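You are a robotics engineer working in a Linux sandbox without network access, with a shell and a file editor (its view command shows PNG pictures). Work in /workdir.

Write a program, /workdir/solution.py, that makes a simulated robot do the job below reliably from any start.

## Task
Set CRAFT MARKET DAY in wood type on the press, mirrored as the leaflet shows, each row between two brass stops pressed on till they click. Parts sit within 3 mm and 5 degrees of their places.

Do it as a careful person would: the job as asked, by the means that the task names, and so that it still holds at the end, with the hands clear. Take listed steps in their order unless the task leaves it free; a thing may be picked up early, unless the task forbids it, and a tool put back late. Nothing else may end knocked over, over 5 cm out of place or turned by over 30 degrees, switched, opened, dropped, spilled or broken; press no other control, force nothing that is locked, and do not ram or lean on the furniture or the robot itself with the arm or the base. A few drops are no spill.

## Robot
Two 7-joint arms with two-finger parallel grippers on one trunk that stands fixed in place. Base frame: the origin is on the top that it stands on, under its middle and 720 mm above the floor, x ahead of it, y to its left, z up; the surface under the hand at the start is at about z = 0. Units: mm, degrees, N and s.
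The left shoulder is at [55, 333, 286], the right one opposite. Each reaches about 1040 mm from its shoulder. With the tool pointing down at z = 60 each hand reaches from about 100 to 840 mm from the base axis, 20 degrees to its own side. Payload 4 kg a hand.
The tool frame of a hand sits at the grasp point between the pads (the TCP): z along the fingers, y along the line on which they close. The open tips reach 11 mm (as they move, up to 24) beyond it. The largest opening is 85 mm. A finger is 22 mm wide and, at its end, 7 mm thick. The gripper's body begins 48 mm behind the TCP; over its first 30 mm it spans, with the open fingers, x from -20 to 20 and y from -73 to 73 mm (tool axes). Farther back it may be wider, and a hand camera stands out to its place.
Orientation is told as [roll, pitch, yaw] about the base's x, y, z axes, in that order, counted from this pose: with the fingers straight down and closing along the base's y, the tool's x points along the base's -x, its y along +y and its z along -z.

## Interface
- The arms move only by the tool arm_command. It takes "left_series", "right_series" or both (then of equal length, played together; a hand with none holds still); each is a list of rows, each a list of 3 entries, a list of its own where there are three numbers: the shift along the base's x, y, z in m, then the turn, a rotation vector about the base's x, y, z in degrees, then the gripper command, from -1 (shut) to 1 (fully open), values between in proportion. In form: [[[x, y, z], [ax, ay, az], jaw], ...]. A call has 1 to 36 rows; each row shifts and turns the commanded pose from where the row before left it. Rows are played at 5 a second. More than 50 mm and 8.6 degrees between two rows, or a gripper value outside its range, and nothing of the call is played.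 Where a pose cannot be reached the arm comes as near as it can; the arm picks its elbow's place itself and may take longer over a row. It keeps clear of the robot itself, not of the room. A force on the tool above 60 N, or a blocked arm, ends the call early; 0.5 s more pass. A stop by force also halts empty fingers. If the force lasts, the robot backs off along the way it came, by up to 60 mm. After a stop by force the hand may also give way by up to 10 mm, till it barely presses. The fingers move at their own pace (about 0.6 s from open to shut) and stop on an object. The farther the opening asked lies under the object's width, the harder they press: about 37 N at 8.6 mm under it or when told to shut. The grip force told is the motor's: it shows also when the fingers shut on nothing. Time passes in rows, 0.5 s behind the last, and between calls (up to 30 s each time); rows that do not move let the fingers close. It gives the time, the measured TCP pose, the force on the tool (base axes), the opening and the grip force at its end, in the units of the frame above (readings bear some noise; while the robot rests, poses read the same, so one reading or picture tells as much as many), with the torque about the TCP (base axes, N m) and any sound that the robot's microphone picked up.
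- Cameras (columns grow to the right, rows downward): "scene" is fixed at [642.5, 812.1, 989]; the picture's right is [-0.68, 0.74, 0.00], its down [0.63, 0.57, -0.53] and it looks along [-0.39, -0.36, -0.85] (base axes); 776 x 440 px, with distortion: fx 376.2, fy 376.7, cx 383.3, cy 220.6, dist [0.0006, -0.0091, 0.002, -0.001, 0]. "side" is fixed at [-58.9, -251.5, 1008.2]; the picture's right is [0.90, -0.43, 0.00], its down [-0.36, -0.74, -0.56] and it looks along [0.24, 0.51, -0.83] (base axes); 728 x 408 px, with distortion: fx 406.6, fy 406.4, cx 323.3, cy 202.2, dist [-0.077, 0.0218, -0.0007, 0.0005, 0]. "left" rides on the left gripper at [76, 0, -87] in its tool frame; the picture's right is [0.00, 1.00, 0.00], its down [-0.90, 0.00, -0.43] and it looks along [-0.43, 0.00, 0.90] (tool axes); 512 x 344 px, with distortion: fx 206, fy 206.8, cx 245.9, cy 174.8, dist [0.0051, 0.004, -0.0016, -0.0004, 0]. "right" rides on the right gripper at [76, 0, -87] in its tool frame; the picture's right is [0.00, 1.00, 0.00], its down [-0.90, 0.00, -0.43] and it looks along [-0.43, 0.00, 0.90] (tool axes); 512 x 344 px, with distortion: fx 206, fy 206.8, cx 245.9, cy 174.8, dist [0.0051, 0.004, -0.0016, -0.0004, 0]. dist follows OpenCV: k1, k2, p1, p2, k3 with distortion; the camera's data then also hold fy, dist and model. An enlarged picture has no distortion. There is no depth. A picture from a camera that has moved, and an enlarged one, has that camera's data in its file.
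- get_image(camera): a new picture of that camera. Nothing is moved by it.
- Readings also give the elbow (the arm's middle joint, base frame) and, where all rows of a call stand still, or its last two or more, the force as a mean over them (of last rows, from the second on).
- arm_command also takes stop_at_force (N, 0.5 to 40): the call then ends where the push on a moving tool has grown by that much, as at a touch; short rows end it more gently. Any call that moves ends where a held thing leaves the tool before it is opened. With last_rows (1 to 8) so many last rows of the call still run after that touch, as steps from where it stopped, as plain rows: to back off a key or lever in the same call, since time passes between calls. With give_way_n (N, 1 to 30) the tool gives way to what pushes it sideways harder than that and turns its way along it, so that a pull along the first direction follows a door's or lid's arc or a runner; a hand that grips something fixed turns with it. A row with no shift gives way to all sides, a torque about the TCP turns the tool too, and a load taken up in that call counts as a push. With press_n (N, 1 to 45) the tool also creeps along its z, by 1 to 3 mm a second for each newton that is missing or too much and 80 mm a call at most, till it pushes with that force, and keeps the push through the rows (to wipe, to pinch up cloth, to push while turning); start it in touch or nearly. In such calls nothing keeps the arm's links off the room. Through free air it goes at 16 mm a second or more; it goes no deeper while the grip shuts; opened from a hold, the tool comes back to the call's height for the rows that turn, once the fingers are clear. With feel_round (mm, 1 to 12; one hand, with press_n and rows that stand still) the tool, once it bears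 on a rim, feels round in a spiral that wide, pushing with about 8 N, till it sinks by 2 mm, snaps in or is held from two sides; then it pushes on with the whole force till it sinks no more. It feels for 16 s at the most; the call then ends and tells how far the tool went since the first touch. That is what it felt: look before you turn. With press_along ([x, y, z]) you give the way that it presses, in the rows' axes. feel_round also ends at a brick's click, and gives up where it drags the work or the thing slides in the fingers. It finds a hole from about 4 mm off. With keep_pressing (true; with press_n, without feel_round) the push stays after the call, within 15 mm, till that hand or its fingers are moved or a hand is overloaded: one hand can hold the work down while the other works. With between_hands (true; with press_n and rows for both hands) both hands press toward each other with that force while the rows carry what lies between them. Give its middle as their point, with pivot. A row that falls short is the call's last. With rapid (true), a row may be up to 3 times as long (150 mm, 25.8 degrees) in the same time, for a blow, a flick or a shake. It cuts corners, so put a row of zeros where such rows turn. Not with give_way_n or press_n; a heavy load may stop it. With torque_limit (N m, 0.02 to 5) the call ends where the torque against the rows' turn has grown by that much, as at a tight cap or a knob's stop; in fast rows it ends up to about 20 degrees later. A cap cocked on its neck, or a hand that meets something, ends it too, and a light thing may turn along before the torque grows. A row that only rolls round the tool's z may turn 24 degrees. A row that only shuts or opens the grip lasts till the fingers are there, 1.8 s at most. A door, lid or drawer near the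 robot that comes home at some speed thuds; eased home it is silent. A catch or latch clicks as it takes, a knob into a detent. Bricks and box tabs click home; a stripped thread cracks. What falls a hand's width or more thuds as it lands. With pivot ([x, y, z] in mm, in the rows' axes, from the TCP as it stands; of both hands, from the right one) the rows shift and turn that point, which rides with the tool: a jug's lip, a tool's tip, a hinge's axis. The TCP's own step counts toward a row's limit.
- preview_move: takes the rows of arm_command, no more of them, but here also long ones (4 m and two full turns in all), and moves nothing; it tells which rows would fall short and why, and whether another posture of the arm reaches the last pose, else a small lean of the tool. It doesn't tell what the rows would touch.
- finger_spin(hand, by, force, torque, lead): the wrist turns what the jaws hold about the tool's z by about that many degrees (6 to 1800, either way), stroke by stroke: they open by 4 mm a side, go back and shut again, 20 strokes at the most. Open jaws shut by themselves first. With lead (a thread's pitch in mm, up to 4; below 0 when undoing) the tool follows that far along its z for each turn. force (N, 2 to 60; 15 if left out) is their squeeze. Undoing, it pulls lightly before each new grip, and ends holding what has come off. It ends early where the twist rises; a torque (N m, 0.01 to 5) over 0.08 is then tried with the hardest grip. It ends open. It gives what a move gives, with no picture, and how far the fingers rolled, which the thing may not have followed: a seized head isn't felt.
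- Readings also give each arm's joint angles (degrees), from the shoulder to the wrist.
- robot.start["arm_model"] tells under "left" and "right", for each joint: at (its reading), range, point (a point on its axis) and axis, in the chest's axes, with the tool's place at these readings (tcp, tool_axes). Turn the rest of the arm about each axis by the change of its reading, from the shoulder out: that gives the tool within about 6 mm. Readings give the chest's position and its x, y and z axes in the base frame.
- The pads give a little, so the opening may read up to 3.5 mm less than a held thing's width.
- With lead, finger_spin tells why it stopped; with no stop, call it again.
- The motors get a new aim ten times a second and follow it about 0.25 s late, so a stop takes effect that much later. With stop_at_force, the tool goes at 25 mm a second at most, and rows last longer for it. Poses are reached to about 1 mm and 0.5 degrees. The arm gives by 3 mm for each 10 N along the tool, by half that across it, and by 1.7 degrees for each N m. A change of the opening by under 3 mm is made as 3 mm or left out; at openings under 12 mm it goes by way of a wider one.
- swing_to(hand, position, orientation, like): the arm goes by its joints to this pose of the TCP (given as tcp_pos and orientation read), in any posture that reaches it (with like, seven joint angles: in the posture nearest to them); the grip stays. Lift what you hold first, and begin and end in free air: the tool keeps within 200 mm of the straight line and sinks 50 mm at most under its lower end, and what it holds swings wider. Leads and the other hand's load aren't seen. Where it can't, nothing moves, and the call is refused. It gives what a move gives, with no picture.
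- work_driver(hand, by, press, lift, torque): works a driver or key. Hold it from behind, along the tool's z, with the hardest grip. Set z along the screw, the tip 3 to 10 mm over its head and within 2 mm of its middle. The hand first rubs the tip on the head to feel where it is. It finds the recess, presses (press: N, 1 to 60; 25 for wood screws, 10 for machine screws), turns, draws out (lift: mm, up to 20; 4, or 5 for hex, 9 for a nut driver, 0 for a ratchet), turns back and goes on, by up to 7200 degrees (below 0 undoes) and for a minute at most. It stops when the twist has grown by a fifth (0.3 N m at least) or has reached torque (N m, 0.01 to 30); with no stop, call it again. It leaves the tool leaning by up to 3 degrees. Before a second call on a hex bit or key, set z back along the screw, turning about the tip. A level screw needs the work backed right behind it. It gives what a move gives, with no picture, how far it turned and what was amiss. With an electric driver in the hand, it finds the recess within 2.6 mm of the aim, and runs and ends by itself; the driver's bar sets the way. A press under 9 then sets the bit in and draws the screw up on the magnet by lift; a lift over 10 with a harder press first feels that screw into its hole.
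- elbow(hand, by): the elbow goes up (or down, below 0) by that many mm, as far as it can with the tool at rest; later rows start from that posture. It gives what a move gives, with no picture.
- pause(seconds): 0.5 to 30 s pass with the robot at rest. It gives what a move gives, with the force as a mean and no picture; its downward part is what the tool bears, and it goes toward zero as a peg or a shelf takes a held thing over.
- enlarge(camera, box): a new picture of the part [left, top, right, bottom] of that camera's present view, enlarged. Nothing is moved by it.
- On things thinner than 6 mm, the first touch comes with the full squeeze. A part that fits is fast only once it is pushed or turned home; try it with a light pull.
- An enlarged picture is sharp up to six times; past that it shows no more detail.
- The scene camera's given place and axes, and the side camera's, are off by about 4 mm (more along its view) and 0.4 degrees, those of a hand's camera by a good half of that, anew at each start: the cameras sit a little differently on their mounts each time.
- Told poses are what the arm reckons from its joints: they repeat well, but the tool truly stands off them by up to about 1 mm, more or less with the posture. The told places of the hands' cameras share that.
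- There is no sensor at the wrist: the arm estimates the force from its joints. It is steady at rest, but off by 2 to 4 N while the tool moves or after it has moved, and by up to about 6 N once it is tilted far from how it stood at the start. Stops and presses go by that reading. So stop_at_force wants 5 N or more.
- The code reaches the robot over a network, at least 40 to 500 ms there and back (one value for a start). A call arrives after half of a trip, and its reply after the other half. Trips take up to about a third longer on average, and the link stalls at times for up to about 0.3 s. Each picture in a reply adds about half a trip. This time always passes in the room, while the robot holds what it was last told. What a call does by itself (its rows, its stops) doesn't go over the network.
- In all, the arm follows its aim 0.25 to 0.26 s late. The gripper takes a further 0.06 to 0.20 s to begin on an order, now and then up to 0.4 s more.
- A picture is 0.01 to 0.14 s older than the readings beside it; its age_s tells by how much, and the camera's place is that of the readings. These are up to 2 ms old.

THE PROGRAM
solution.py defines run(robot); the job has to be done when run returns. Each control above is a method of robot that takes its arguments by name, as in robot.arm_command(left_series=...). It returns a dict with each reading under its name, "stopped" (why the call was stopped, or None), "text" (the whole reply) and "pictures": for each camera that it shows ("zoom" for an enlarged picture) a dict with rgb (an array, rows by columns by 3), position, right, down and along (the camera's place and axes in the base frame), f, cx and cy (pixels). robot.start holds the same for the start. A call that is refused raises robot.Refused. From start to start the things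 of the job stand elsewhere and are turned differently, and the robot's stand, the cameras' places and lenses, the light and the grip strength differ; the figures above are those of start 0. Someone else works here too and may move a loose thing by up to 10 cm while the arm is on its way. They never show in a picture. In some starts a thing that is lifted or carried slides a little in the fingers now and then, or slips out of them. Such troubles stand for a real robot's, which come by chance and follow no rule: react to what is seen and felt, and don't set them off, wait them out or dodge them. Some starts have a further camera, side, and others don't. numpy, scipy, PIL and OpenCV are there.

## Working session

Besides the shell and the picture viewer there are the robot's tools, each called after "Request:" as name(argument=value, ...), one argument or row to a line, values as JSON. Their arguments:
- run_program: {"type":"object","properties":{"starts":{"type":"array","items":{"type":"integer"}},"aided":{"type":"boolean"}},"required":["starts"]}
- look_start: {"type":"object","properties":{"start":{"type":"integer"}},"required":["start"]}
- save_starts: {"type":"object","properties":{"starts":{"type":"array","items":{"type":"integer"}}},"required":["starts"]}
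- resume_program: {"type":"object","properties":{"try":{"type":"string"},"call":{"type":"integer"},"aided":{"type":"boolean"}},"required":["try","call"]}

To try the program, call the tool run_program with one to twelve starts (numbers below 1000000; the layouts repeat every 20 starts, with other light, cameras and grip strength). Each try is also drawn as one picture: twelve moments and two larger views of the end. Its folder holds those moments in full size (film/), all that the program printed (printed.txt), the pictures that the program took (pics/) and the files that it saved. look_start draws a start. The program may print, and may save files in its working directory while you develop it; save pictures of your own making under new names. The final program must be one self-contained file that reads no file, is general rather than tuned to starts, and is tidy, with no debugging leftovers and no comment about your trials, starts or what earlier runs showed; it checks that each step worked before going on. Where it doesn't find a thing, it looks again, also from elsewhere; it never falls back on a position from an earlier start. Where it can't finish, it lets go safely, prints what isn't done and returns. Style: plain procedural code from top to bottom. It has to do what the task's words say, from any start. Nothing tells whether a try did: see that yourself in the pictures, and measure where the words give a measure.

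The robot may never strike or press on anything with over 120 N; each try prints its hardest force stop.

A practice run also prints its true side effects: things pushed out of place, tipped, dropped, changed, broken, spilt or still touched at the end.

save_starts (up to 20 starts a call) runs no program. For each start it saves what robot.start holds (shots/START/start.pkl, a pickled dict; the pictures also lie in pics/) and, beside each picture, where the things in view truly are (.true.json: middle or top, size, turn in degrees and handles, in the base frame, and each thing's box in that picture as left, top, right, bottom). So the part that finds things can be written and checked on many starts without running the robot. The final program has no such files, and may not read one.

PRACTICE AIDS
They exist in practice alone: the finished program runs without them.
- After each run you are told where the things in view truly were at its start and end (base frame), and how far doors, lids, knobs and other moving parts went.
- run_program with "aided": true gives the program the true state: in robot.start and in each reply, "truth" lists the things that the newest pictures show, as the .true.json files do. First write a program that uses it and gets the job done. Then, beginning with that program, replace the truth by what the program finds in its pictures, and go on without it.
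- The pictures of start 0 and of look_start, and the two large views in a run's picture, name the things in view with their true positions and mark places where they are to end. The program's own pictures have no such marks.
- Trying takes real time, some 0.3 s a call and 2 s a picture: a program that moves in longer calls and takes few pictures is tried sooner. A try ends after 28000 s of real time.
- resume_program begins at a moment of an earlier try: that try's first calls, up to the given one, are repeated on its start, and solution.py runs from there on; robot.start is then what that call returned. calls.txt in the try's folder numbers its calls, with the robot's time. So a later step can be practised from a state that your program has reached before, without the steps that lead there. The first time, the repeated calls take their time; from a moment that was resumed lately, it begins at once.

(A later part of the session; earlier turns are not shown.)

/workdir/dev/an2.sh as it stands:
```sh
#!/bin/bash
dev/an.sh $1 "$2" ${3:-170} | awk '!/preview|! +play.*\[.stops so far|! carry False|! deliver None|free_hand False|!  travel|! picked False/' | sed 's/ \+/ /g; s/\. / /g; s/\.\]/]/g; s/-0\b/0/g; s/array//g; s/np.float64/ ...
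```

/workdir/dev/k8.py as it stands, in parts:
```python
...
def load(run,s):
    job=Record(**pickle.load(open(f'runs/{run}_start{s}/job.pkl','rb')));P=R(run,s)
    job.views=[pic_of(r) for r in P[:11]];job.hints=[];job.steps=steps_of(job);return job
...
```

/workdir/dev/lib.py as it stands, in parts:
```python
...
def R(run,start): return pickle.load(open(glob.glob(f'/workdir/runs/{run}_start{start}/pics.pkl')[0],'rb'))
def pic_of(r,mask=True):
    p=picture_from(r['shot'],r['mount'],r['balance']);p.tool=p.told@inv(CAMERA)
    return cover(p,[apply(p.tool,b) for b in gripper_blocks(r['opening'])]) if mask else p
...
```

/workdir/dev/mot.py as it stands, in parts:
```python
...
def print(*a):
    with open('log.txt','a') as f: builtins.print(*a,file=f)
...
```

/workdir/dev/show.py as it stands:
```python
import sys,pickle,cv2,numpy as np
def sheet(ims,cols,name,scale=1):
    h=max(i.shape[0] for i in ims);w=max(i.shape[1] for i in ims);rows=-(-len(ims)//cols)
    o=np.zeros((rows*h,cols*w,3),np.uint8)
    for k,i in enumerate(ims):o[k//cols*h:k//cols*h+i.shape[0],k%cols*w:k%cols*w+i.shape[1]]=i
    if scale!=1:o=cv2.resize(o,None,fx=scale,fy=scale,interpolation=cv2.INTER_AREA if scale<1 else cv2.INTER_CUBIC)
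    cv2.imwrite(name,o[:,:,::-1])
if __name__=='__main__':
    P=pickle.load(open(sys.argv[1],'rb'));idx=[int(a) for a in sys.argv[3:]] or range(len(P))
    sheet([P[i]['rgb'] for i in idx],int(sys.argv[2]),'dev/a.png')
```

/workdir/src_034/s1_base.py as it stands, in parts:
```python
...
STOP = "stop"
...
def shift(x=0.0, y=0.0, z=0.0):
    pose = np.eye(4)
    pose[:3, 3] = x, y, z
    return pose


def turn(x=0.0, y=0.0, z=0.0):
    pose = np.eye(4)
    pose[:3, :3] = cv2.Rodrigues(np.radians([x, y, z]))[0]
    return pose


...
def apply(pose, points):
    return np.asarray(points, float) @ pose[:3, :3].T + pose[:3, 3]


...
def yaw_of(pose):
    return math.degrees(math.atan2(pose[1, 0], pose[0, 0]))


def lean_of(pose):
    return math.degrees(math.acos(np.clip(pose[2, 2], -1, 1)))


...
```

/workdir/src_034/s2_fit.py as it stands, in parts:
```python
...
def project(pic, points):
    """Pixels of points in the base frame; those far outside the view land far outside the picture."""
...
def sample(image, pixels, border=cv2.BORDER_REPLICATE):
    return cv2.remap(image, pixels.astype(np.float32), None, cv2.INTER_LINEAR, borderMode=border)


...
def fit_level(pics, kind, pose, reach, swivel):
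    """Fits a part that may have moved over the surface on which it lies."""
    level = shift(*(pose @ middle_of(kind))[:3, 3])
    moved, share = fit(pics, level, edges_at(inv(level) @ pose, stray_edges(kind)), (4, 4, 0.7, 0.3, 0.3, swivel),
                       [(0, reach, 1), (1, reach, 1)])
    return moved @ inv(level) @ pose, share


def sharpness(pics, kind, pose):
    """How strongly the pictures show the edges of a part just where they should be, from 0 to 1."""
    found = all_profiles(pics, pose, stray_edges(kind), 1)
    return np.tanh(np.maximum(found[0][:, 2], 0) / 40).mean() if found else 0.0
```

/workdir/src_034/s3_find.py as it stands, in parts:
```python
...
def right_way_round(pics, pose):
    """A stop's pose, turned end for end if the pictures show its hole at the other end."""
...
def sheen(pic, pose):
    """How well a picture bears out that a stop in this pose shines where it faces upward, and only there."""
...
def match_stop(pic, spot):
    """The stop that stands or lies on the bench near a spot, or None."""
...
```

Request:
run_program(
  starts=[96,98,80,81,85,86,93,82],
)

```text
start 96: the program ran to its end; ended at 1793 s after 1255 calls; force stops 0; side effects: none; picture: runs/034_start96/film.png
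truly, at the start (base frame, mm): wooden letter c middle [686.0, 187.0, 12.0], turned 170.0 degrees; wooden letter r middle [-122.0, -30.0, 12.0], turned -143.0 degrees; wooden letter a middle [655.0, -56.0, 12.0], turned -121.0 degrees; wooden letter f middle [-84.0, 136.0, 12.0], turned 178.0 degrees; wooden letter t middle [777.0, 17.0, 12.0], turned -171.0 degrees; wooden letter m middle [88.0, 155.0, 12.0], turned 171.0 degrees; wooden letter a middle [816.0, -68.0, 12.0], turned -177.0 degrees; wooden letter r middle [-12.0, 120.0, 12.0], turned -157.0 degrees; wooden letter k middle [739.0, -68.0, 12.0], turned 48.0 degrees; wooden letter e middle [78.0, -185.0, 12.0], turned 168.0 degrees; wooden letter t middle [669.0, 78.0, 12.0], turned -175.0 degrees; wooden letter d middle [96.0, -5.0, 12.0], turned 138.0 degrees; wooden letter a middle [71.0, 80.0, 12.0], turned -51.0 degrees; wooden letter y middle [593.0, 199.0, 12.0], turned 179.0 degrees; brass stop middle [166.0, 167.0, 7.0], turned -164.0 degrees; brass stop middle [150.0, 51.0, 7.0], turned 180.0 degrees
truly, at the end (base frame, mm): wooden letter c middle [285.0, -62.0, 32.0], turned -180.0 degrees; wooden letter r middle [345.0, 10.0, 32.0], turned -180.0 degrees; wooden letter a middle [356.0, -62.0, 32.0], turned 180.0 degrees; wooden letter f middle [388.0, -62.0, 32.0], turned -180.0 degrees; wooden letter t middle [441.0, 10.0, 32.0], turned -180.0 degrees; wooden letter m middle [266.0, 10.0, 32.0], turned 180.0 degrees; wooden letter a middle [346.0, 82.0, 32.0], turned 180.0 degrees; wooden letter r middle [319.0, -62.0, 32.0], turned -180.0 degrees; wooden letter k middle [381.0, 10.0, 32.0], turned -179.0 degrees; wooden letter e middle [413.0, 10.0, 32.0], turned -180.0 degrees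; wooden letter t middle [415.0, -62.0, 32.0], turned -180.0 degrees; wooden letter d middle [309.0, 82.0, 32.0], turned 180.0 degrees; wooden letter a middle [309.0, 10.0, 32.0], turned -180.0 degrees; wooden letter y middle [387.0, 82.0, 32.0], turned 180.0 degrees; brass stop middle [233.0, 10.0, 32.0], turned -165.0 degrees; brass stop middle [418.0, 82.0, 32.0], turned -46.0 degrees

start 98: the program ran to its end; ended at 1025 s after 843 calls; force stops 0; side effects: none; picture: runs/034_start98/film.png
truly, at the start (base frame, mm): wooden letter c middle [817.0, 112.0, 12.0], turned 161.0 degrees; wooden letter r middle [-55.0, -101.0, 12.0], turned -163.0 degrees; wooden letter a middle [582.0, 19.0, 12.0], turned 176.0 degrees; wooden letter f middle [-123.0, 12.0, 12.0], turned 163.0 degrees; wooden letter t middle [745.0, 83.0, 12.0], turned -105.0 degrees; wooden letter m middle [-20.0, 187.0, 12.0], turned 166.0 degrees; wooden letter a middle [821.0, -61.0, 12.0], turned 161.0 degrees; wooden letter r middle [-33.0, 112.0, 12.0], turned 164.0 degrees; wooden letter k middle [753.0, 1.0, 12.0], turned 165.0 degrees; wooden letter e middle [40.0, -87.0, 12.0], turned 93.0 degrees; wooden letter t middle [593.0, 113.0, 12.0], turned -163.0 degrees; wooden letter d middle [126.0, -29.0, 12.0], turned 171.0 degrees; wooden letter a middle [62.0, 167.0, 12.0], turned -172.0 degrees; wooden letter y middle [633.0, 215.0, 12.0], turned 166.0 degrees; brass stop middle [138.0, 184.0, 7.0], turned 143.0 degrees; brass stop middle [140.0, -91.0, 7.0], turned -153.0 degrees
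truly, at the end (base frame, mm): wooden letter c middle [285.0, -62.0, 32.0], turned 180.0 degrees; wooden letter r middle [345.0, 10.0, 32.0], turned -180.0 degrees; wooden letter a middle [354.0, -62.0, 32.0], turned 180.0 degrees; wooden letter f middle [386.0, -62.0, 32.0], turned 180.0 degrees; wooden letter t middle [443.0, 10.0, 32.0], turned 180.0 degrees; wooden letter m middle [266.0, 10.0, 32.0], turned -180.0 degrees; wooden letter a middle [346.0, 82.0, 32.0], turned -180.0 degrees; wooden letter r middle [317.0, -62.0, 32.0], turned 180.0 degrees; wooden letter k middle [380.0, 10.0, 32.0], turned -180.0 degrees; wooden letter e middle [413.0, 10.0, 32.0], turned 180.0 degrees; wooden letter t middle [415.0, -62.0, 32.0], turned 180.0 degrees; wooden letter d middle [309.0, 82.0, 32.0], turned -180.0 degrees; wooden letter a middle [308.0, 10.0, 32.0], turned -180.0 degrees; wooden letter y middle [388.0, 82.0, 32.0], turned 180.0 degrees; brass stop middle [233.0, 10.0, 32.0], turned 127.0 degrees; brass stop middle [440.0, -62.0, 32.0], turned -63.0 degrees

start 80: the program ran to its end; ended at 1104 s after 682 calls; force stops 0; side effects: none; picture: runs/034_start80/film.png
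truly, at the start (base frame, mm): wooden letter c middle [113.0, 768.0, 12.0], turned -91.0 degrees; wooden letter r middle [326.0, -112.0, 12.0], turned 138.0 degrees; wooden letter a middle [372.0, 698.0, 12.0], turned -90.0 degrees; wooden letter f middle [232.0, -120.0, 12.0], turned -146.0 degrees; wooden letter t middle [231.0, 716.0, 12.0], turned -67.0 degrees; wooden letter m middle [186.0, -16.0, 12.0], turned -87.0 degrees; wooden letter a middle [293.0, 801.0, 12.0], turned -82.0 degrees; wooden letter r middle [303.0, -41.0, 12.0], turned -77.0 degrees; wooden letter k middle [215.0, 644.0, 12.0], turned 3.0 degrees; wooden letter e middle [477.0, 111.0, 12.0], turned -82.0 degrees; wooden letter t middle [297.0, 674.0, 12.0], turned 170.0 degrees; wooden letter d middle [225.0, 72.0, 12.0], turned -134.0 degrees; wooden letter a middle [77.0, 94.0, 12.0], turned -131.0 degrees; wooden letter y middle [124.0, 633.0, 12.0], turned 23.0 degrees; brass stop middle [141.0, 131.0, 7.0], turned -114.0 degrees; brass stop middle [281.0, 151.0, 7.0], turned -92.0 degrees
truly, at the end (base frame, mm): wooden letter c middle [362.0, 286.0, 32.0], turned -90.0 degrees; wooden letter r middle [362.0, 318.0, 32.0], turned -90.0 degrees; wooden letter a middle [362.0, 354.0, 32.0], turned -90.0 degrees; wooden letter f middle [362.0, 387.0, 32.0], turned -90.0 degrees; wooden letter t middle [290.0, 441.0, 32.0], turned -90.0 degrees; wooden letter m middle [290.0, 267.0, 32.0], turned -90.0 degrees; wooden letter a middle [218.0, 346.0, 32.0], turned -90.0 degrees; wooden letter r middle [290.0, 345.0, 32.0], turned -90.0 degrees; wooden letter k middle [290.0, 381.0, 32.0], turned -90.0 degrees; wooden letter e middle [290.0, 413.0, 32.0], turned -90.0 degrees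; wooden letter t middle [362.0, 414.0, 32.0], turned -90.0 degrees; wooden letter d middle [218.0, 309.0, 32.0], turned -90.0 degrees; wooden letter a middle [290.0, 309.0, 32.0], turned -90.0 degrees; wooden letter y middle [218.0, 386.0, 32.0], turned -90.0 degrees; brass stop middle [218.0, 281.0, 32.0], turned 156.0 degrees; brass stop middle [362.0, 260.0, 32.0], turned -62.0 degrees

start 81: the program ran to its end; ended at 1276 s after 923 calls; force stops 0; side effects: none; picture: runs/034_start81/film.png
truly, at the start (base frame, mm): wooden letter c middle [31.0, 657.0, 12.0], turned -109.0 degrees; wooden letter r middle [241.0, -167.0, 12.0], turned -57.0 degrees; wooden letter a middle [309.0, 669.0, 12.0], turned -62.0 degrees; wooden letter f middle [115.0, -161.0, 12.0], turned -93.0 degrees; wooden letter t middle [31.0, 565.0, 12.0], turned -101.0 degrees; wooden letter m middle [72.0, -93.0, 12.0], turned -65.0 degrees; wooden letter a middle [326.0, 753.0, 12.0], turned -90.0 degrees; wooden letter r middle [297.0, -90.0, 12.0], turned 156.0 degrees; wooden letter k middle [230.0, 693.0, 12.0], turned -70.0 degrees; wooden letter e middle [446.0, 66.0, 12.0], turned -129.0 degrees; wooden letter t middle [312.0, 589.0, 12.0], turned -127.0 degrees; wooden letter d middle [214.0, -9.0, 12.0], turned -83.0 degrees; wooden letter a middle [107.0, 38.0, 12.0], turned -97.0 degrees; wooden letter y middle [131.0, 607.0, 12.0], turned -85.0 degrees; brass stop middle [179.0, 82.0, 7.0], turned -104.0 degrees; brass stop middle [226.0, 93.0, 7.0], turned -93.0 degrees
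truly, at the end (base frame, mm): wooden letter c middle [312.0, 235.0, 32.0], turned -90.0 degrees; wooden letter r middle [240.0, 295.0, 32.0], turned -90.0 degrees; wooden letter a middle [312.0, 304.0, 32.0], turned -90.0 degrees; wooden letter f middle [312.0, 337.0, 32.0], turned -90.0 degrees; wooden letter t middle [240.0, 391.0, 32.0], turned -90.0 degrees; wooden letter m middle [240.0, 216.0, 32.0], turned -90.0 degrees; wooden letter a middle [168.0, 296.0, 32.0], turned -90.0 degrees; wooden letter r middle [312.0, 268.0, 32.0], turned -90.0 degrees; wooden letter k middle [240.0, 331.0, 32.0], turned -90.0 degrees; wooden letter e middle [240.0, 363.0, 32.0], turned -90.0 degrees; wooden letter t middle [312.0, 364.0, 32.0], turned -90.0 degrees; wooden letter d middle [168.0, 259.0, 32.0], turned -90.0 degrees; wooden letter a middle [240.0, 259.0, 32.0], turned -90.0 degrees; wooden letter y middle [168.0, 337.0, 32.0], turned -90.0 degrees; brass stop middle [312.0, 210.0, 32.0], turned -104.0 degrees; brass stop middle [240.0, 183.0, 32.0], turned -168.0 degrees

start 85: the program ran to its end; ended at 1164 s after 711 calls; force stops 0; side effects: none; picture: runs/034_start85/film.png
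truly, at the start (base frame, mm): wooden letter c middle [174.0, 763.0, 12.0], turned -53.0 degrees; wooden letter r middle [306.0, -113.0, 12.0], turned -40.0 degrees; wooden letter a middle [377.0, 640.0, 12.0], turned -110.0 degrees; wooden letter f middle [223.0, -198.0, 12.0], turned -73.0 degrees; wooden letter t middle [54.0, 654.0, 12.0], turned -95.0 degrees; wooden letter m middle [134.0, -60.0, 12.0], turned -101.0 degrees; wooden letter a middle [266.0, 772.0, 12.0], turned -54.0 degrees; wooden letter r middle [224.0, -109.0, 12.0], turned -111.0 degrees; wooden letter k middle [274.0, 697.0, 12.0], turned -66.0 degrees; wooden letter e middle [413.0, -5.0, 12.0], turned -80.0 degrees; wooden letter t middle [156.0, 582.0, 12.0], turned -72.0 degrees; wooden letter d middle [247.0, 31.0, 12.0], turned -109.0 degrees; wooden letter a middle [126.0, 4.0, 12.0], turned -85.0 degrees; wooden letter y middle [17.0, 531.0, 12.0], turned -86.0 degrees; brass stop middle [144.0, 68.0, 7.0], turned -156.0 degrees; brass stop middle [211.0, 92.0, 7.0], turned -80.0 degrees
truly, at the end (base frame, mm): wooden letter c middle [312.0, 235.0, 32.0], turned -90.0 degrees; wooden letter r middle [312.0, 267.0, 32.0], turned -90.0 degrees; wooden letter a middle [168.0, 296.0, 32.0], turned -90.0 degrees; wooden letter f middle [312.0, 336.0, 32.0], turned -90.0 degrees; wooden letter t middle [240.0, 391.0, 32.0], turned -90.0 degrees; wooden letter m middle [240.0, 216.0, 32.0], turned -90.0 degrees; wooden letter a middle [312.0, 303.0, 32.0], turned -90.0 degrees; wooden letter r middle [240.0, 295.0, 32.0], turned -90.0 degrees; wooden letter k middle [240.0, 330.0, 32.0], turned -90.0 degrees; wooden letter e middle [240.0, 362.0, 32.0], turned -90.0 degrees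; wooden letter t middle [312.0, 364.0, 32.0], turned -90.0 degrees; wooden letter d middle [168.0, 259.0, 32.0], turned -90.0 degrees; wooden letter a middle [240.0, 258.0, 32.0], turned -90.0 degrees; wooden letter y middle [168.0, 336.0, 32.0], turned -90.0 degrees; brass stop middle [240.0, 183.0, 32.0], turned 159.0 degrees; brass stop middle [312.0, 210.0, 32.0], turned -34.0 degrees

start 86: the program ran to its end; ended at 2150 s after 1334 calls; force stops 0; side effects: none; picture: runs/034_start86/film.png
truly, at the start (base frame, mm): wooden letter c middle [184.0, 101.0, 12.0], turned -78.0 degrees; wooden letter r middle [332.0, -833.0, 12.0], turned -90.0 degrees; wooden letter a middle [361.0, -16.0, 12.0], turned -67.0 degrees; wooden letter f middle [200.0, -856.0, 12.0], turned -106.0 degrees; wooden letter t middle [241.0, 5.0, 12.0], turned -109.0 degrees; wooden letter m middle [124.0, -716.0, 12.0], turned -63.0 degrees; wooden letter a middle [292.0, 135.0, 12.0], turned -87.0 degrees; wooden letter r middle [242.0, -736.0, 12.0], turned -117.0 degrees; wooden letter k middle [213.0, -52.0, 12.0], turned -89.0 degrees; wooden letter e middle [319.0, -655.0, 12.0], turned -103.0 degrees; wooden letter t middle [325.0, -130.0, 12.0], turned -80.0 degrees; wooden letter d middle [391.0, -603.0, 12.0], turned -95.0 degrees; wooden letter a middle [110.0, -617.0, 12.0], turned -97.0 degrees; wooden letter y middle [101.0, -192.0, 12.0], turned -60.0 degrees; brass stop middle [120.0, -565.0, 7.0], turned -105.0 degrees; brass stop middle [224.0, -582.0, 7.0], turned -78.0 degrees
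truly, at the end (base frame, mm): wooden letter c middle [362.0, -415.0, 32.0], turned -90.0 degrees; wooden letter a middle [362.0, -346.0, 32.0], turned -90.0 degrees; wooden letter f middle [362.0, -313.0, 32.0], turned -90.0 degrees; wooden letter t middle [290.0, -259.0, 32.0], turned -90.0 degrees; wooden letter m middle [290.0, -434.0, 32.0], turned -90.0 degrees; wooden letter a middle [218.0, -353.0, 32.0], turned -90.0 degrees; wooden letter r middle [362.0, -382.0, 32.0], turned -90.0 degrees; wooden letter k middle [290.0, -320.0, 32.0], turned -90.0 degrees; wooden letter e middle [290.0, -287.0, 32.0], turned -90.0 degrees; wooden letter t middle [362.0, -286.0, 32.0], turned -90.0 degrees; wooden letter d middle [218.0, -391.0, 32.0], turned -90.0 degrees; wooden letter a middle [290.0, -391.0, 32.0], turned -90.0 degrees; wooden letter y middle [218.0, -313.0, 32.0], turned -90.0 degrees; brass stop middle [120.0, -565.0, 7.0], turned -105.0 degrees; brass stop middle [290.0, -467.0, 32.0], turned -76.0 degrees; brass stop middle [218.0, -419.0, 32.0], turned -73.0 degrees
Gave up: the left stop of DAY does not go into its place
Not done: the left stop of DAY

start 93: the program ran to its end; ended at 1025 s after 667 calls; force stops 0; side effects: none; picture: runs/034_start93/film.png
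truly, at the start (base frame, mm): wooden letter c middle [164.0, 777.0, 12.0], turned -114.0 degrees; wooden letter r middle [277.0, -145.0, 12.0], turned -65.0 degrees; wooden letter a middle [387.0, 665.0, 12.0], turned -53.0 degrees; wooden letter f middle [156.0, -148.0, 12.0], turned -87.0 degrees; wooden letter t middle [209.0, 626.0, 12.0], turned -39.0 degrees; wooden letter m middle [180.0, -56.0, 12.0], turned -86.0 degrees; wooden letter a middle [362.0, 746.0, 12.0], turned -67.0 degrees; wooden letter r middle [302.0, -82.0, 12.0], turned -101.0 degrees; wooden letter k middle [298.0, 661.0, 12.0], turned -112.0 degrees; wooden letter e middle [437.0, -3.0, 12.0], turned -25.0 degrees; wooden letter t middle [260.0, 551.0, 12.0], turned -92.0 degrees; wooden letter d middle [252.0, 12.0, 12.0], turned -71.0 degrees; wooden letter a middle [112.0, 27.0, 12.0], turned -91.0 degrees; wooden letter y middle [84.0, 571.0, 12.0], turned -52.0 degrees; brass stop middle [123.0, 78.0, 7.0], turned -89.0 degrees; brass stop middle [268.0, 99.0, 7.0], turned -90.0 degrees
truly, at the end (base frame, mm): wooden letter c middle [362.0, 235.0, 32.0], turned -90.0 degrees; wooden letter r middle [290.0, 294.0, 32.0], turned -90.0 degrees; wooden letter a middle [290.0, 258.0, 32.0], turned -90.0 degrees; wooden letter f middle [362.0, 335.0, 32.0], turned -90.0 degrees; wooden letter t middle [362.0, 362.0, 32.0], turned -90.0 degrees; wooden letter m middle [290.0, 216.0, 32.0], turned -90.0 degrees; wooden letter a middle [362.0, 303.0, 32.0], turned -90.0 degrees; wooden letter r middle [362.0, 267.0, 32.0], turned -90.0 degrees; wooden letter k middle [290.0, 330.0, 32.0], turned -90.0 degrees; wooden letter e middle [290.0, 362.0, 32.0], turned -90.0 degrees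; wooden letter t middle [290.0, 392.0, 32.0], turned -90.0 degrees; wooden letter d middle [218.0, 259.0, 32.0], turned -90.0 degrees; wooden letter a middle [218.0, 296.0, 32.0], turned -90.0 degrees; wooden letter y middle [218.0, 336.0, 32.0], turned -90.0 degrees; brass stop middle [290.0, 183.0, 32.0], turned -103.0 degrees; brass stop middle [362.0, 210.0, 32.0], turned -59.0 degrees

start 82: the program ran to its end; ended at 1609 s after 1179 calls; force stops 0; side effects: none; picture: runs/034_start82/film.png
truly, at the start (base frame, mm): wooden letter c middle [91.0, 731.0, 12.0], turned 137.0 degrees; wooden letter r middle [373.0, -133.0, 12.0], turned -91.0 degrees; wooden letter a middle [360.0, 608.0, 12.0], turned -83.0 degrees; wooden letter f middle [235.0, -93.0, 12.0], turned -119.0 degrees; wooden letter t middle [92.0, 614.0, 12.0], turned -70.0 degrees; wooden letter m middle [119.0, 52.0, 12.0], turned -90.0 degrees; wooden letter a middle [319.0, 799.0, 12.0], turned -103.0 degrees; wooden letter r middle [258.0, 1.0, 12.0], turned -25.0 degrees; wooden letter k middle [296.0, 715.0, 12.0], turned -125.0 degrees; wooden letter e middle [369.0, -9.0, 12.0], turned -58.0 degrees; wooden letter t middle [268.0, 635.0, 12.0], turned -90.0 degrees; wooden letter d middle [408.0, 117.0, 12.0], turned -70.0 degrees; wooden letter a middle [194.0, 76.0, 12.0], turned -107.0 degrees; wooden letter y middle [193.0, 624.0, 12.0], turned -57.0 degrees; brass stop middle [136.0, 146.0, 7.0], turned -147.0 degrees; brass stop middle [260.0, 117.0, 7.0], turned -83.0 degrees
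truly, at the end (base frame, mm): wooden letter c middle [362.0, 285.0, 32.0], turned -90.0 degrees; wooden letter r middle [290.0, 344.0, 32.0], turned -90.0 degrees; wooden letter a middle [362.0, 354.0, 32.0], turned -90.0 degrees; wooden letter f middle [362.0, 386.0, 32.0], turned -90.0 degrees; wooden letter t middle [362.0, 414.0, 32.0], turned -90.0 degrees; wooden letter m middle [290.0, 266.0, 32.0], turned -90.0 degrees; wooden letter a middle [290.0, 308.0, 32.0], turned -90.0 degrees; wooden letter r middle [362.0, 318.0, 32.0], turned -90.0 degrees; wooden letter k middle [290.0, 381.0, 32.0], turned -90.0 degrees; wooden letter e middle [290.0, 413.0, 32.0], turned -90.0 degrees; wooden letter t middle [290.0, 442.0, 32.0], turned -90.0 degrees; wooden letter d middle [218.0, 309.0, 32.0], turned -90.0 degrees; wooden letter a middle [218.0, 346.0, 32.0], turned -90.0 degrees; wooden letter y middle [218.0, 387.0, 32.0], turned -90.0 degrees; brass stop middle [218.0, 281.0, 32.0], turned -146.0 degrees; brass stop middle [362.0, 260.0, 32.0], turned 170.0 degrees
Gave up: the left stop of DAY does not go into its place
Not done: the left stop of DAY
```

```bash
cd /workdir && cat dev/an3.sh; for s in 86 82; do echo == $s; grep -n "STEP" runs/034_start$s/log.txt | awk '{$1="";print}' | tail -50 | cut -c1-70 | uniq -f3 -c | tail -8; done; grep -n "left stop of DAY" runs/034_start86/log.txt | head -3;  grep -n "left stop of DAY" runs/034_start82/log.txt | head -3
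```

```text
#!/bin/bash
dev/an2.sh $1 "$2" ${3:-130} | awk '!/plan relay|examine|! again/' | sed 's/ p\([0-9]*\)\]/ \1]/; s/\[\([0-9]*\)\.[0-9] /[\1 /; s/match_any/any/; s/'"'"'//g'
== 86
      1  704.5 564 p81] STEP the E of MARKET
      1  738.4 590 p85] STEP the T of MARKET
      1  774.1 617 p89] STEP the D of DAY
      1  812.1 644 p93] STEP the A of DAY
      1  851.8 674 p97] STEP the Y of DAY
      1  919.5 723 p107] STEP the left stop of CRAFT
      1  963.4 754 p111] STEP the left stop of MARKET
     40  789 p115] STEP the left stop of DAY
== 82
      1  510.0 429 p63] STEP the T of MARKET
      1  541.0 454 p67] STEP the D of DAY
      1  570.7 480 p71] STEP the A of DAY
      1  621.5 521 p76] STEP the Y of DAY
      1  668.5 558 p84] STEP the left stop of CRAFT
      1  701.2 585 p88] STEP the left stop of MARKET
     13  743.4 617 p92] STEP the left stop of DAY
     27  805 p134] STEP the left stop of DAY
493:[1012.1  789 p115] STEP the left stop of DAY
506:[1042.3  810 p118] STEP the left stop of DAY
517:[1066.8  828 p121] STEP the left stop of DAY
429:[ 743.4  617 p92] STEP the left stop of DAY
442:[ 768.8  635 p95] STEP the left stop of DAY
453:[ 793.5  651 p97] STEP the left stop of DAY
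```

```bash
cd /workdir && sed -n 493,545p runs/034_start86/log.txt | cut -c1-210; echo; sed -n 429,480p runs/034_start82/log.txt | cut -c1-210
```

```text
[1012.1  789 p115] STEP the left stop of DAY
[1012.1  791 p115]  plan stop right 4.11 20 [12.  0. 32.  0. 40.  0.] [ 221. -180.   32.  -60.   40.    0.] [-81. -72.  56. 180.  40.   0.]
[1020.0  796 p115]     elbow {'hand': 'right', 'by': 61.28709225058685} [-154.0, -522.0, 593.0] [-72.9, -548.0, 620.0] None
[1021.8  796 p115]    travel right [ 221. -180.   92.  -60.   40.    0.] True [-120.   38.  -14.  123.  -23.   53.  156.] 
[1021.8  798 p116] ! again stop None
[1021.8  798 p116] ! doubt stop
[1032.1  803 p116]    travel right [190. -80. 178. 105.  30.  -0.] True [   6.   23.   46.  121.    9.   60. -130.] 
[1032.1  804 p117]  scan [ 214. -170.   20.] True ['stop'] 0 [[214.0, -168.0], [180.0, -358.0], [34.0, -378.0], [-162.0, -16.0], [-68.0, -32.0], [-134.0, -346.0], [358.0, -350.0], [540.0, 207.0], [-194.0, -368.
[1032.1  804 p117] ! examine [ 214. -168.]
[1040.2  810 p117]     elbow {'hand': 'right', 'by': 65.17085862600845} [-91.9, -478.0, 649.1] [2.0, -467.0, 680.0] None
[1042.3  810 p117]    travel right [ 244. -197.  112.  -45.   10.    0.] True [-111.   21.  -24.  129.    2.   38.  131.] 
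[1042.3  810 p118]  scan [ 214. -168.   22.] True [] 1 [[180.0, -358.0], [34.0, -378.0], [-162.0, -16.0], [-68.0, -32.0], [-134.0, -346.0], [358.0, -350.0], [540.0, 207.0], [-194.0, -368.0], [-306.0, -396.0], [
[1042.3  810 p118] ! picked False 27.9 [ 0.  0.  0.  0. -0.  0.]
[1042.3  810 p118] STEP the left stop of DAY
[1042.3  812 p118]  plan stop right 4.11 20 [12.  0. 32.  0. 40.  0.] [ 222. -180.   32.  -60.   40.   -0.] [-81. -72.  56. 180.  40.   0.]
[1047.2  815 p118]    travel right [ 222. -180.   92.  -60.   40.   -0.] True [-129.   41.  -27.  122.  -14.   51.  145.] 
[1047.2  816 p119] ! again stop None
[1047.2  816 p119] ! doubt stop
[1058.8  822 p119]    travel right [ 272. -137.  191.   30.   20.    0.] True [ -25.   35.   68.  107.  -22.   78. -138.] 
[1058.8  823 p120]  scan [ 216. -169.   20.] True ['stop'] 0 [[370.0, -364.0], [216.0, -170.0], [192.0, -394.0], [34.0, -378.0], [-162.0, -16.0], [-68.0, -32.0], [-134.0, -346.0], [540.0, 207.0], [-194.0, -368.
[1058.8  823 p120] ! examine [ 216. -170.]
[1066.8  827 p120]    travel right [ 203. -192.  118. -120.    0.    0.] True [-59.  10.  25. 141.  -9.  30.  61.] 
[1066.8  828 p121]  scan [ 216. -170.   22.] True [] 1 [[370.0, -364.0], [192.0, -394.0], [34.0, -378.0], [-162.0, -16.0], [-68.0, -32.0], [-134.0, -346.0], [540.0, 207.0], [-194.0, -368.0], [-306.0, -396.0], [
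[1066.8  828 p121] ! picked False 27.9 [ 0.  0.  0.  0. -0.  0.]
[1066.8  828 p121] STEP the left stop of DAY
[1066.8  830 p121]  plan stop right 4.11 20 [12.  0. 32.  0. 40.  0.] [ 222. -180.   32.  -60.   40.   -0.] [-81. -72.  56. 180.  40.   0.]
[1073.0  833 p121]    travel right [ 222. -180.   92.  -60.   40.   -0.] True [-122.   38.  -16.  122.  -21.   53.  154.] 
[1073.0  835 p122] ! again stop None
[1073.0  835 p122] ! doubt stop
[1083.1  840 p122]    travel right [192. -80. 178. 105.  30.  -0.] True [   3.   22.   43.  121.   11.   60. -132.] 
[1083.1  840 p123]  scan [ 216. -170.   20.] True ['stop'] 0 [[214.0, -168.0], [178.0, -358.0], [38.0, -376.0], [370.0, -364.0], [192.0, -394.0], [34.0, -378.0], [-162.0, -16.0], [-68.0, -32.0], [-134.0, -346.0
[1083.1  840 p123] ! examine [ 214. -168.]
[1091.5  846 p123]     elbow {'hand': 'right', 'by': 70.45105540394445} [-102.9, -480.9, 643.1] [1.9, -468.1, 678.9] None
[1093.7  846 p123]    travel right [ 244. -197.  112.  -45.   10.    0.] True [-110.   21.  -24.  129.    1.   38.  132.] 
[1093.7  847 p124]  scan [ 214. -168.   22.] True ['stop'] 0 [[216.0, -170.0], [178.0, -358.0], [38.0, -376.0], [370.0, -364.0], [192.0, -394.0], [34.0, -378.0], [-162.0, -16.0], [-68.0, -32.0], [-134.0, -346.0
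[1104.4  853 p124]    travel right [ 294. -125.   64.   30.   50.    0.] True [ -36.   75.   64.   82.  -32.  101. -134.] 
[1104.4  853 p125]  scan [ 216. -170.   22.] True [] 1 [[178.0, -358.0], [38.0, -376.0], [370.0, -364.0], [192.0, -394.0], [34.0, -378.0], [-162.0, -16.0], [-68.0, -32.0], [-134.0, -346.0], [540.0, 207.0], [-19
[1104.4  853 p125] ! picked False 27.9 [ 0.  0.  0.  0. -0.  0.]
[1104.4  853 p125] STEP the left stop of DAY
[1104.4  855 p125]  plan stop right 4.11 20 [12.  0. 32.  0. 40.  0.] [ 221. -180.   32.  -60.   40.    0.] [-81. -72.  56. 180.  40.   0.]
[1116.5  863 p125]     elbow {'hand': 'right', 'by': 80.94944789506917} [-183.7, -494.9, 586.0] [-69.0, -530.0, 633.2] None
[1119.7  863 p125]    travel right [ 221. -180.   92.  -60.   40.    0.] True [-121.   38.  -15.  123.  -22.   53.  155.] 
[1119.7  865 p126] ! again stop None
[1119.7  865 p126] ! doubt stop
[1123.3  866 p126]    travel right [ 184. -284.  159. -105.   40.    0.] True [-150.   21.   -2.  133.  -32.   60.  158.] 
[1123.3  867 p127]  scan [ 215. -170.   20.] True [] 1 [[372.0, -366.0], [178.0, -358.0], [38.0, -376.0], [370.0, -364.0], [192.0, -394.0], [34.0, -378.0], [-162.0, -16.0], [-68.0, -32.0], [-134.0, -346.0], [54
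[1123.3  867 p127] ! picked False 27.9 [ 0.  0.  0.  0. -0.  0.]
[1123.3  867 p127] STEP the left stop of DAY
[1123.3  869 p127]  plan stop right 4.11 20 [12.  0. 32.  0. 40.  0.] [ 222. -179.   32.  -60.   40.    0.] [-81. -72.  56. 180.  40.   0.]
[1128.8  871 p127]    travel right [ 222. -179.   92.  -60.   40.    0.] True [-121.   38.  -15.  122.  -22.   53.  155.] 
[1128.8  873 p128] ! again stop None
[1128.8  873 p128] ! doubt stop
[1138.3  879 p128]     elbow {'hand': 'right', 'by': 64.51942619634792} [265.8, -278.9, 648.9] [206.0, -356.1, 679.9] None

[ 743.4  617 p92] STEP the left stop of DAY
[ 743.4  618 p92]  plan stop left 3.99 20 [12.  0. 32.  0. 40.  0.] [-220.  -65.   32. -150.   40.   -0.] [-81. -72.  56. 180.  40.   0.]
[ 752.5  623 p92]    travel right [ 894.  143.  310. -120.    0.    0.] True [  4.  21.  49.  87. -16.  80.  16.] 
[ 756.8  627 p92]     elbow {'hand': 'left', 'by': 80.77190158327744} [-60.0, 629.9, 556.1] [45.0, 608.2, 601.1] None
[ 758.7  627 p92]    travel left [-220.  -65.   92. -150.   40.   -0.] True [-92.  42. -16. 112. -18.  60. 151.] 
[ 758.7  628 p93] ! again stop None
[ 758.7  628 p93] ! doubt stop
[ 760.7  629 p93]    travel left [-265.  -91.  191. -150.   20.    0.] True [-87.  21. -13. 109. -10.  66. 140.] 
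[ 760.7  630 p94]  scan [-210.  -58.   20.] True ['stop'] 0 [[-211.0, -60.0], [-220.0, -360.0], [537.0, 190.0], [-194.0, -378.0], [-14.0, -410.0], [466.0, -354.0], [535.0, 328.0], [399.0, 350.0]]
[ 760.7  630 p94] ! examine [-211.  -60.]
[ 768.8  635 p94]    travel left [-211.  -19.  112.   90.   10.    0.] True [  -9.   28.   43.  122.  -15.   45. -118.] 
[ 768.8  635 p95]  scan [-211.  -60.   22.] True [] 1 [[-220.0, -360.0], [537.0, 190.0], [-194.0, -378.0], [-14.0, -410.0], [466.0, -354.0], [535.0, 328.0], [399.0, 350.0]]
[ 768.8  635 p95] ! picked False 28.1 [ 0.  0.  0.  0. -0.  0.]
[ 768.8  635 p95] STEP the left stop of DAY
[ 768.8  636 p95]  plan stop left 3.99 20 [12.  0. 32.  0. 40.  0.] [-221.  -64.   32. -150.   40.    0.] [-81. -72.  56. 180.  40.   0.]
[ 778.2  642 p95]     elbow {'hand': 'left', 'by': 117.89932674305533} [-103.0, 640.0, 519.1] [57.1, 605.9, 603.9] None
[ 780.6  642 p95]    travel left [-221.  -64.   92. -150.   40.    0.] True [-89.  41. -12. 112. -20.  61. 153.] 
[ 780.6  643 p96] ! again stop None
[ 780.6  643 p96] ! doubt stop
[ 785.9  647 p96]     elbow {'hand': 'left', 'by': 50.914352680967795} [256.0, 360.0, 656.9] [206.9, 398.9, 674.0] None
[ 790.7  650 p96]     elbow {'hand': 'left', 'by': 90.49798946475562} [159.0, 98.1, 623.2] [176.0, 228.0, 677.2] None
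[ 793.5  650 p96]    travel left [-95. -27. 159.  15.  40.  -0.] True [  44.   21.   34.  138.   34.   48. -143.] 
[ 793.5  651 p97]  scan [-210.  -58.   20.] True [] 1 [[-220.0, -360.0], [537.0, 190.0], [-194.0, -378.0], [-14.0, -410.0], [466.0, -354.0], [535.0, 328.0], [399.0, 350.0]]
[ 793.5  651 p97] ! picked False 28.1 [ 0.  0.  0.  0. -0.  0.]
[ 793.5  651 p97] STEP the left stop of DAY
[ 793.5  651 p97]  plan stop left 3.99 20 [12.  0. 32.  0. 40.  0.] [-221.  -65.   32. -150.   40.   -0.] [-81. -72.  56. 180.  40.   0.]
[ 800.5  657 p97]     elbow {'hand': 'left', 'by': 70.7022283959775} [-28.0, 538.9, 640.0] [68.0, 484.9, 677.0] None
[ 804.9  658 p97]    travel left [-221.  -65.   92. -150.   40.   -0.] True [-97.  43. -23. 112. -14.  58. 146.] 
[ 804.9  659 p98] ! again stop None
[ 804.9  659 p98] ! doubt stop
[ 807.8  661 p98]    travel left [-211. -178.  159.  -90.   40.   -0.] True [-134.   20.  -14.  136.  -38.   53.  150.] 
[ 807.8  661 p99]  scan [-211.  -59.   20.] True [] 1 [[-220.0, -360.0], [537.0, 190.0], [-194.0, -378.0], [-14.0, -410.0], [466.0, -354.0], [535.0, 328.0], [399.0, 350.0]]
[ 807.8  661 p99] ! picked False 28.1 [ 0.  0.  0.  0. -0.  0.]
[ 807.8  661 p99] STEP the left stop of DAY
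[ 807.8  662 p99]  plan stop left 3.99 20 [12.  0. 32.  0. 40.  0.] [-220.  -64.   32. -150.   40.   -0.] [-81. -72.  56. 180.  40.   0.]
[ 811.6  664 p99]    travel left [-220.  -64.   92. -150.   40.   -0.] True [-96.  43. -23. 111. -13.  59. 145.] 
[ 811.6  665 p100] ! again stop None
[ 811.6  665 p100] ! doubt stop
[ 813.6  666 p100]    travel left [-271.  -75.  191. -165.   20.    0.] True [-90.  25. -25. 104.  -2.  69. 142.] 
[ 813.6  667 p101]  scan [-209.  -58.   20.] True ['stop'] 0 [[-211.0, -58.0], [-301.0, -353.0], [-220.0, -360.0], [537.0, 190.0], [-194.0, -378.0], [-14.0, -410.0], [466.0, -354.0], [535.0, 328.0], [399.0, 350
[ 813.6  667 p101] ! examine [-211.  -58.]
[ 822.2  671 p101]    travel left [-211.  -17.  112.   90.   10.    0.] True [ -12.   27.   38.  122.  -12.   44. -123.] 
[ 822.2  672 p102]  scan [-211.  -58.   22.] True ['stop'] 0 [[-211.0, -58.0], [-301.0, -353.0], [-220.0, -360.0], [537.0, 190.0], [-194.0, -378.0], [-14.0, -410.0], [466.0, -354.0], [535.0, 328.0], [399.0, 350
[ 825.5  674 p102]    travel left [-186.  -52.  118.   15.    0.    0.] True [-36.  14.  16. 134.  -7.  33. -48.] 
[ 825.5  675 p103]  scan [-211.  -58.   22.] True [] 1 [[-301.0, -353.0], [-220.0, -360.0], [537.0, 190.0], [-194.0, -378.0], [-14.0, -410.0], [466.0, -354.0], [535.0, 328.0], [399.0, 350.0]]
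[ 825.5  675 p103] ! picked False 28.1 [ 0.  0.  0.  0. -0.  0.]
[ 825.5  675 p103] STEP the left stop of DAY
[ 825.5  675 p103]  plan stop left 3.99 20 [12.  0. 32.  0. 40.  0.] [-220.  -64.   32. -150.   40.   -0.] [-81. -72.  56. 180.  40.   0.]
[ 831.3  680 p103]     elbow {'hand': 'left', 'by': 60.548647063115595} [-40.0, 537.0, 638.0] [45.2, 513.0, 665.1] None
[ 834.9  681 p103]    travel left [-220.  -64.   92. -150.   40.   -0.] True [-96.  42. -21. 112. -14.  59. 147.] 
[ 834.9  682 p104] ! again stop None
[ 834.9  682 p104] ! doubt stop
```

```bash
cd /workdir && cat dev/v1.py; python3 dev/v1.py 034 "[(86,115),(86,117),(86,118),(82,92),(82,94),(82,95)]" 3
```

```text
exec(open('/workdir/dev/lib.py').read())
# usage: v1.py run "[(start,i),...]" cols [scale] [mask]
run=sys.argv[1];ims=[];cache={};k=float(sys.argv[4]) if len(sys.argv)>4 else 1
for s,i in eval(sys.argv[2]):
    P=cache.setdefault(s,None) or R(run,s);cache[s]=P
    r=P[i];pic=pic_of(r)
    items=[(pose,part_edges(kk)(pic,pose),(0,0,255)) for kk,pose in r['loose']]+[(pose,e,(255,0,0)) for pose,e in r['fits']]
    im=draw(pic,items,k=k,mask=len(sys.argv)>5);cv2.putText(im,f'{s}/{i}',(5,20),0,.6,(255,255,0),2);ims.append(im)
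sheet(ims,int(sys.argv[3]) if len(sys.argv)>3 else 3,'/workdir/dev/a.png')
```

View /workdir/dev/a.png

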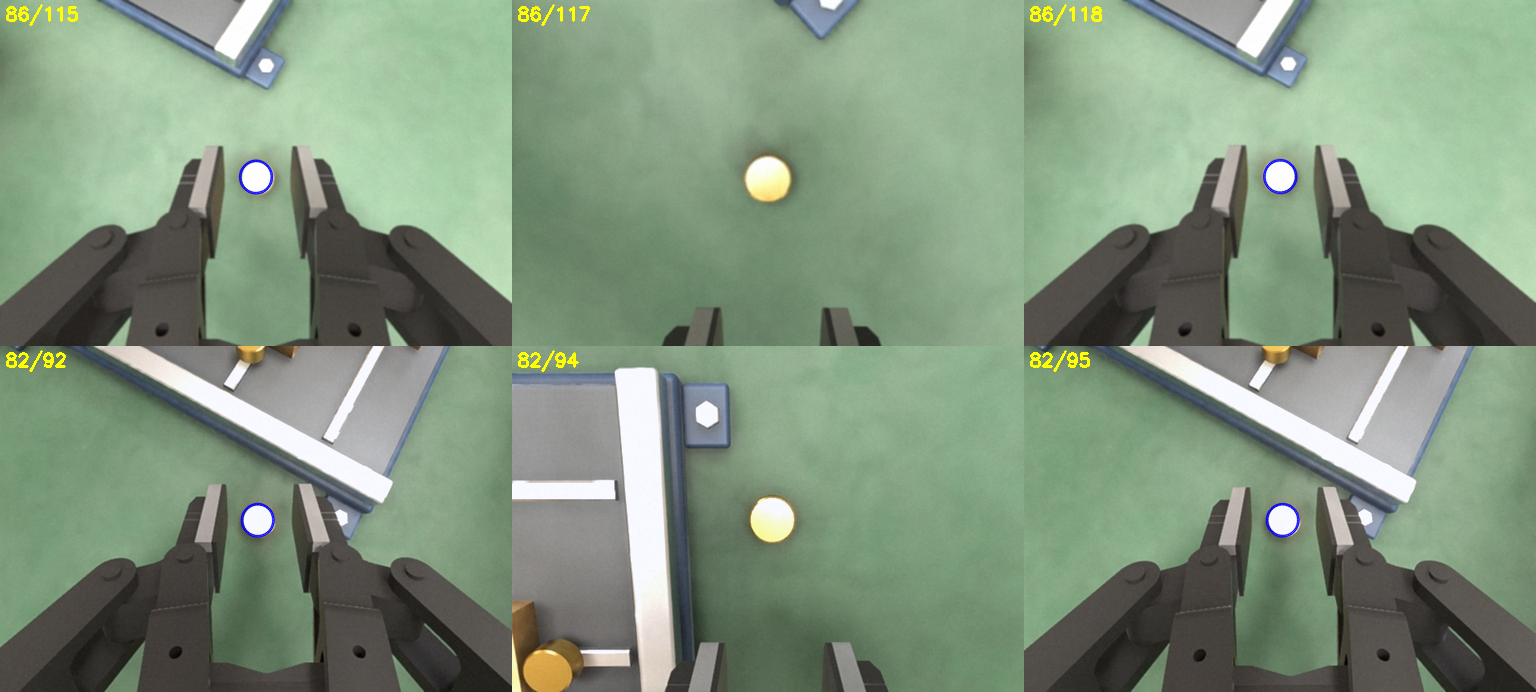

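```bash
cd /workdir && cat > dev/n2.py <<'E'
exec(open('/workdir/dev/lib.py').read())
import warnings;warnings.simplefilter('ignore')
for s,idx in ((86,(115,116,117,118,119,120,121,122,123,124,125,126)),(82,(92,93,94,95,96,97,98,99,100,101,102,103))):
    P=R('034',s);job=Record(**pickle.load(open(f'runs/034_start{s}/job.pkl','rb')))
    pose0=[p for k,p in P[idx[0]]['loose'] if k==STOP][0]
    for i in idx:
        pic=pic_of(P[i]);pose,share=fit_level([pic],STOP,pose0,6,5)
        c=sample(pic.rgb,project(pic,apply(pose0,[(0,0,14),(5,0,14),(14,0,14)]))[None])[0]
        m=match_stop(pic,shift(*pose0[:2,3])@turn(z=yaw_of(job.press)))
        print(s,i,round(share,2),(pose-pose0)[:3,3],round(float(sharpness([pic],STOP,pose)),2),round(float(sheen(pic,pose)),2),m and (round(m.share,2),round(lean_of(m.pose)),round(lean_of(right_way_round([pic],m.pose)))),c.round().astype(int).tolist())
E
python3 dev/n2.py
```

```text
86 115 0.41 [-0.97 -1.5   0.01] 0.12 0.99 None [[255, 254, 256], [255, 254, 255], [131, 148, 118]]
86 116 0.32 [-0.06 -0.98  0.  ] 0.12 0.8 None [[255, 254, 256], [254, 254, 256], [173, 194, 160]]
86 117 0.71 [ 0.27 -1.86  0.11] 0.4 0.95 (0.71, 0, 0) [[253, 254, 222], [252, 247, 162], [104, 125, 101]]
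86 118 0.44 [-0.9  -1.91  0.01] 0.12 0.99 None [[254, 254, 255], [253, 252, 253], [132, 149, 120]]
86 119 0.0 [ 1.32 -3.83 -0.  ] 0.05 0.95 None [[255, 254, 256], [254, 254, 256], [177, 187, 149]]
86 120 0.68 [-0.43 -1.16 -0.08] 0.59 0.92 (0.79, 0, 0) [[136, 95, 36], [134, 95, 37], [100, 123, 98]]
86 121 0.41 [-0.64 -2.03  0.01] 0.13 0.99 None [[255, 254, 256], [255, 254, 256], [124, 141, 114]]
86 122 0.32 [ 0.27 -0.86  0.  ] 0.11 0.78 None [[255, 254, 256], [254, 254, 255], [182, 205, 169]]
86 123 0.68 [ 0.44 -2.06  0.1 ] 0.36 0.94 None [[254, 254, 256], [255, 254, 197], [124, 148, 119]]
86 124 0.95 [-0.1  -0.27  0.14] 0.45 0.75 (0.95, 0, 0) [[255, 254, 216], [255, 254, 233], [108, 116, 53]]
86 125 0.41 [-0.35 -2.22  0.01] 0.12 0.99 None [[254, 253, 255], [255, 254, 256], [140, 159, 129]]
86 126 1.0 [ 1.17 -1.48 -0.03] 0.61 0.7 (1.0, 0, 0) [[255, 246, 133], [255, 244, 132], [153, 180, 145]]
82 92 0.47 [-0.47  1.07  0.02] 0.21 0.98 None [[248, 249, 266], [248, 249, 266], [131, 145, 121]]
82 93 0.44 [0.52 2.04 0.  ] 0.12 0.84 None [[248, 248, 265], [248, 250, 266], [133, 149, 122]]
82 94 0.76 [0.09 0.28 0.2 ] 0.43 0.94 (0.76, 0, 0) [[248, 248, 215], [246, 247, 193], [101, 119, 96]]
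82 95 0.41 [-0.1   1.11  0.01] 0.18 0.98 None [[248, 250, 267], [249, 250, 267], [140, 155, 130]]
82 96 1.0 [-0.42  1.18  0.  ] 0.62 0.68 (1.0, 0, 0) [[247, 250, 159], [248, 249, 174], [72, 77, 39]]
82 97 0.47 [-0.23  1.02  0.02] 0.19 0.98 None [[247, 250, 266], [249, 250, 267], [140, 154, 129]]
82 98 1.0 [ 0.58 -0.28 -0.05] 0.76 0.77 (1.0, 0, 0) [[235, 184, 82], [235, 185, 85], [108, 131, 107]]
82 99 0.47 [-0.32  1.05  0.02] 0.21 0.99 None [[249, 250, 265], [248, 249, 265], [135, 149, 125]]
82 100 0.41 [0.35 2.13 0.  ] 0.11 0.89 None [[249, 250, 267], [249, 250, 267], [141, 155, 127]]
82 101 0.65 [ 0.45 -0.09  0.11] 0.33 0.95 None [[248, 249, 238], [248, 250, 221], [100, 116, 96]]
82 102 0.76 [ 0.55 -0.71  0.1 ] 0.6 0.89 (0.79, 0, 0) [[232, 179, 83], [249, 242, 125], [108, 125, 102]]
82 103 0.47 [-0.25  1.09  0.02] 0.21 0.99 None [[249, 250, 266], [248, 249, 266], [134, 150, 123]]
```

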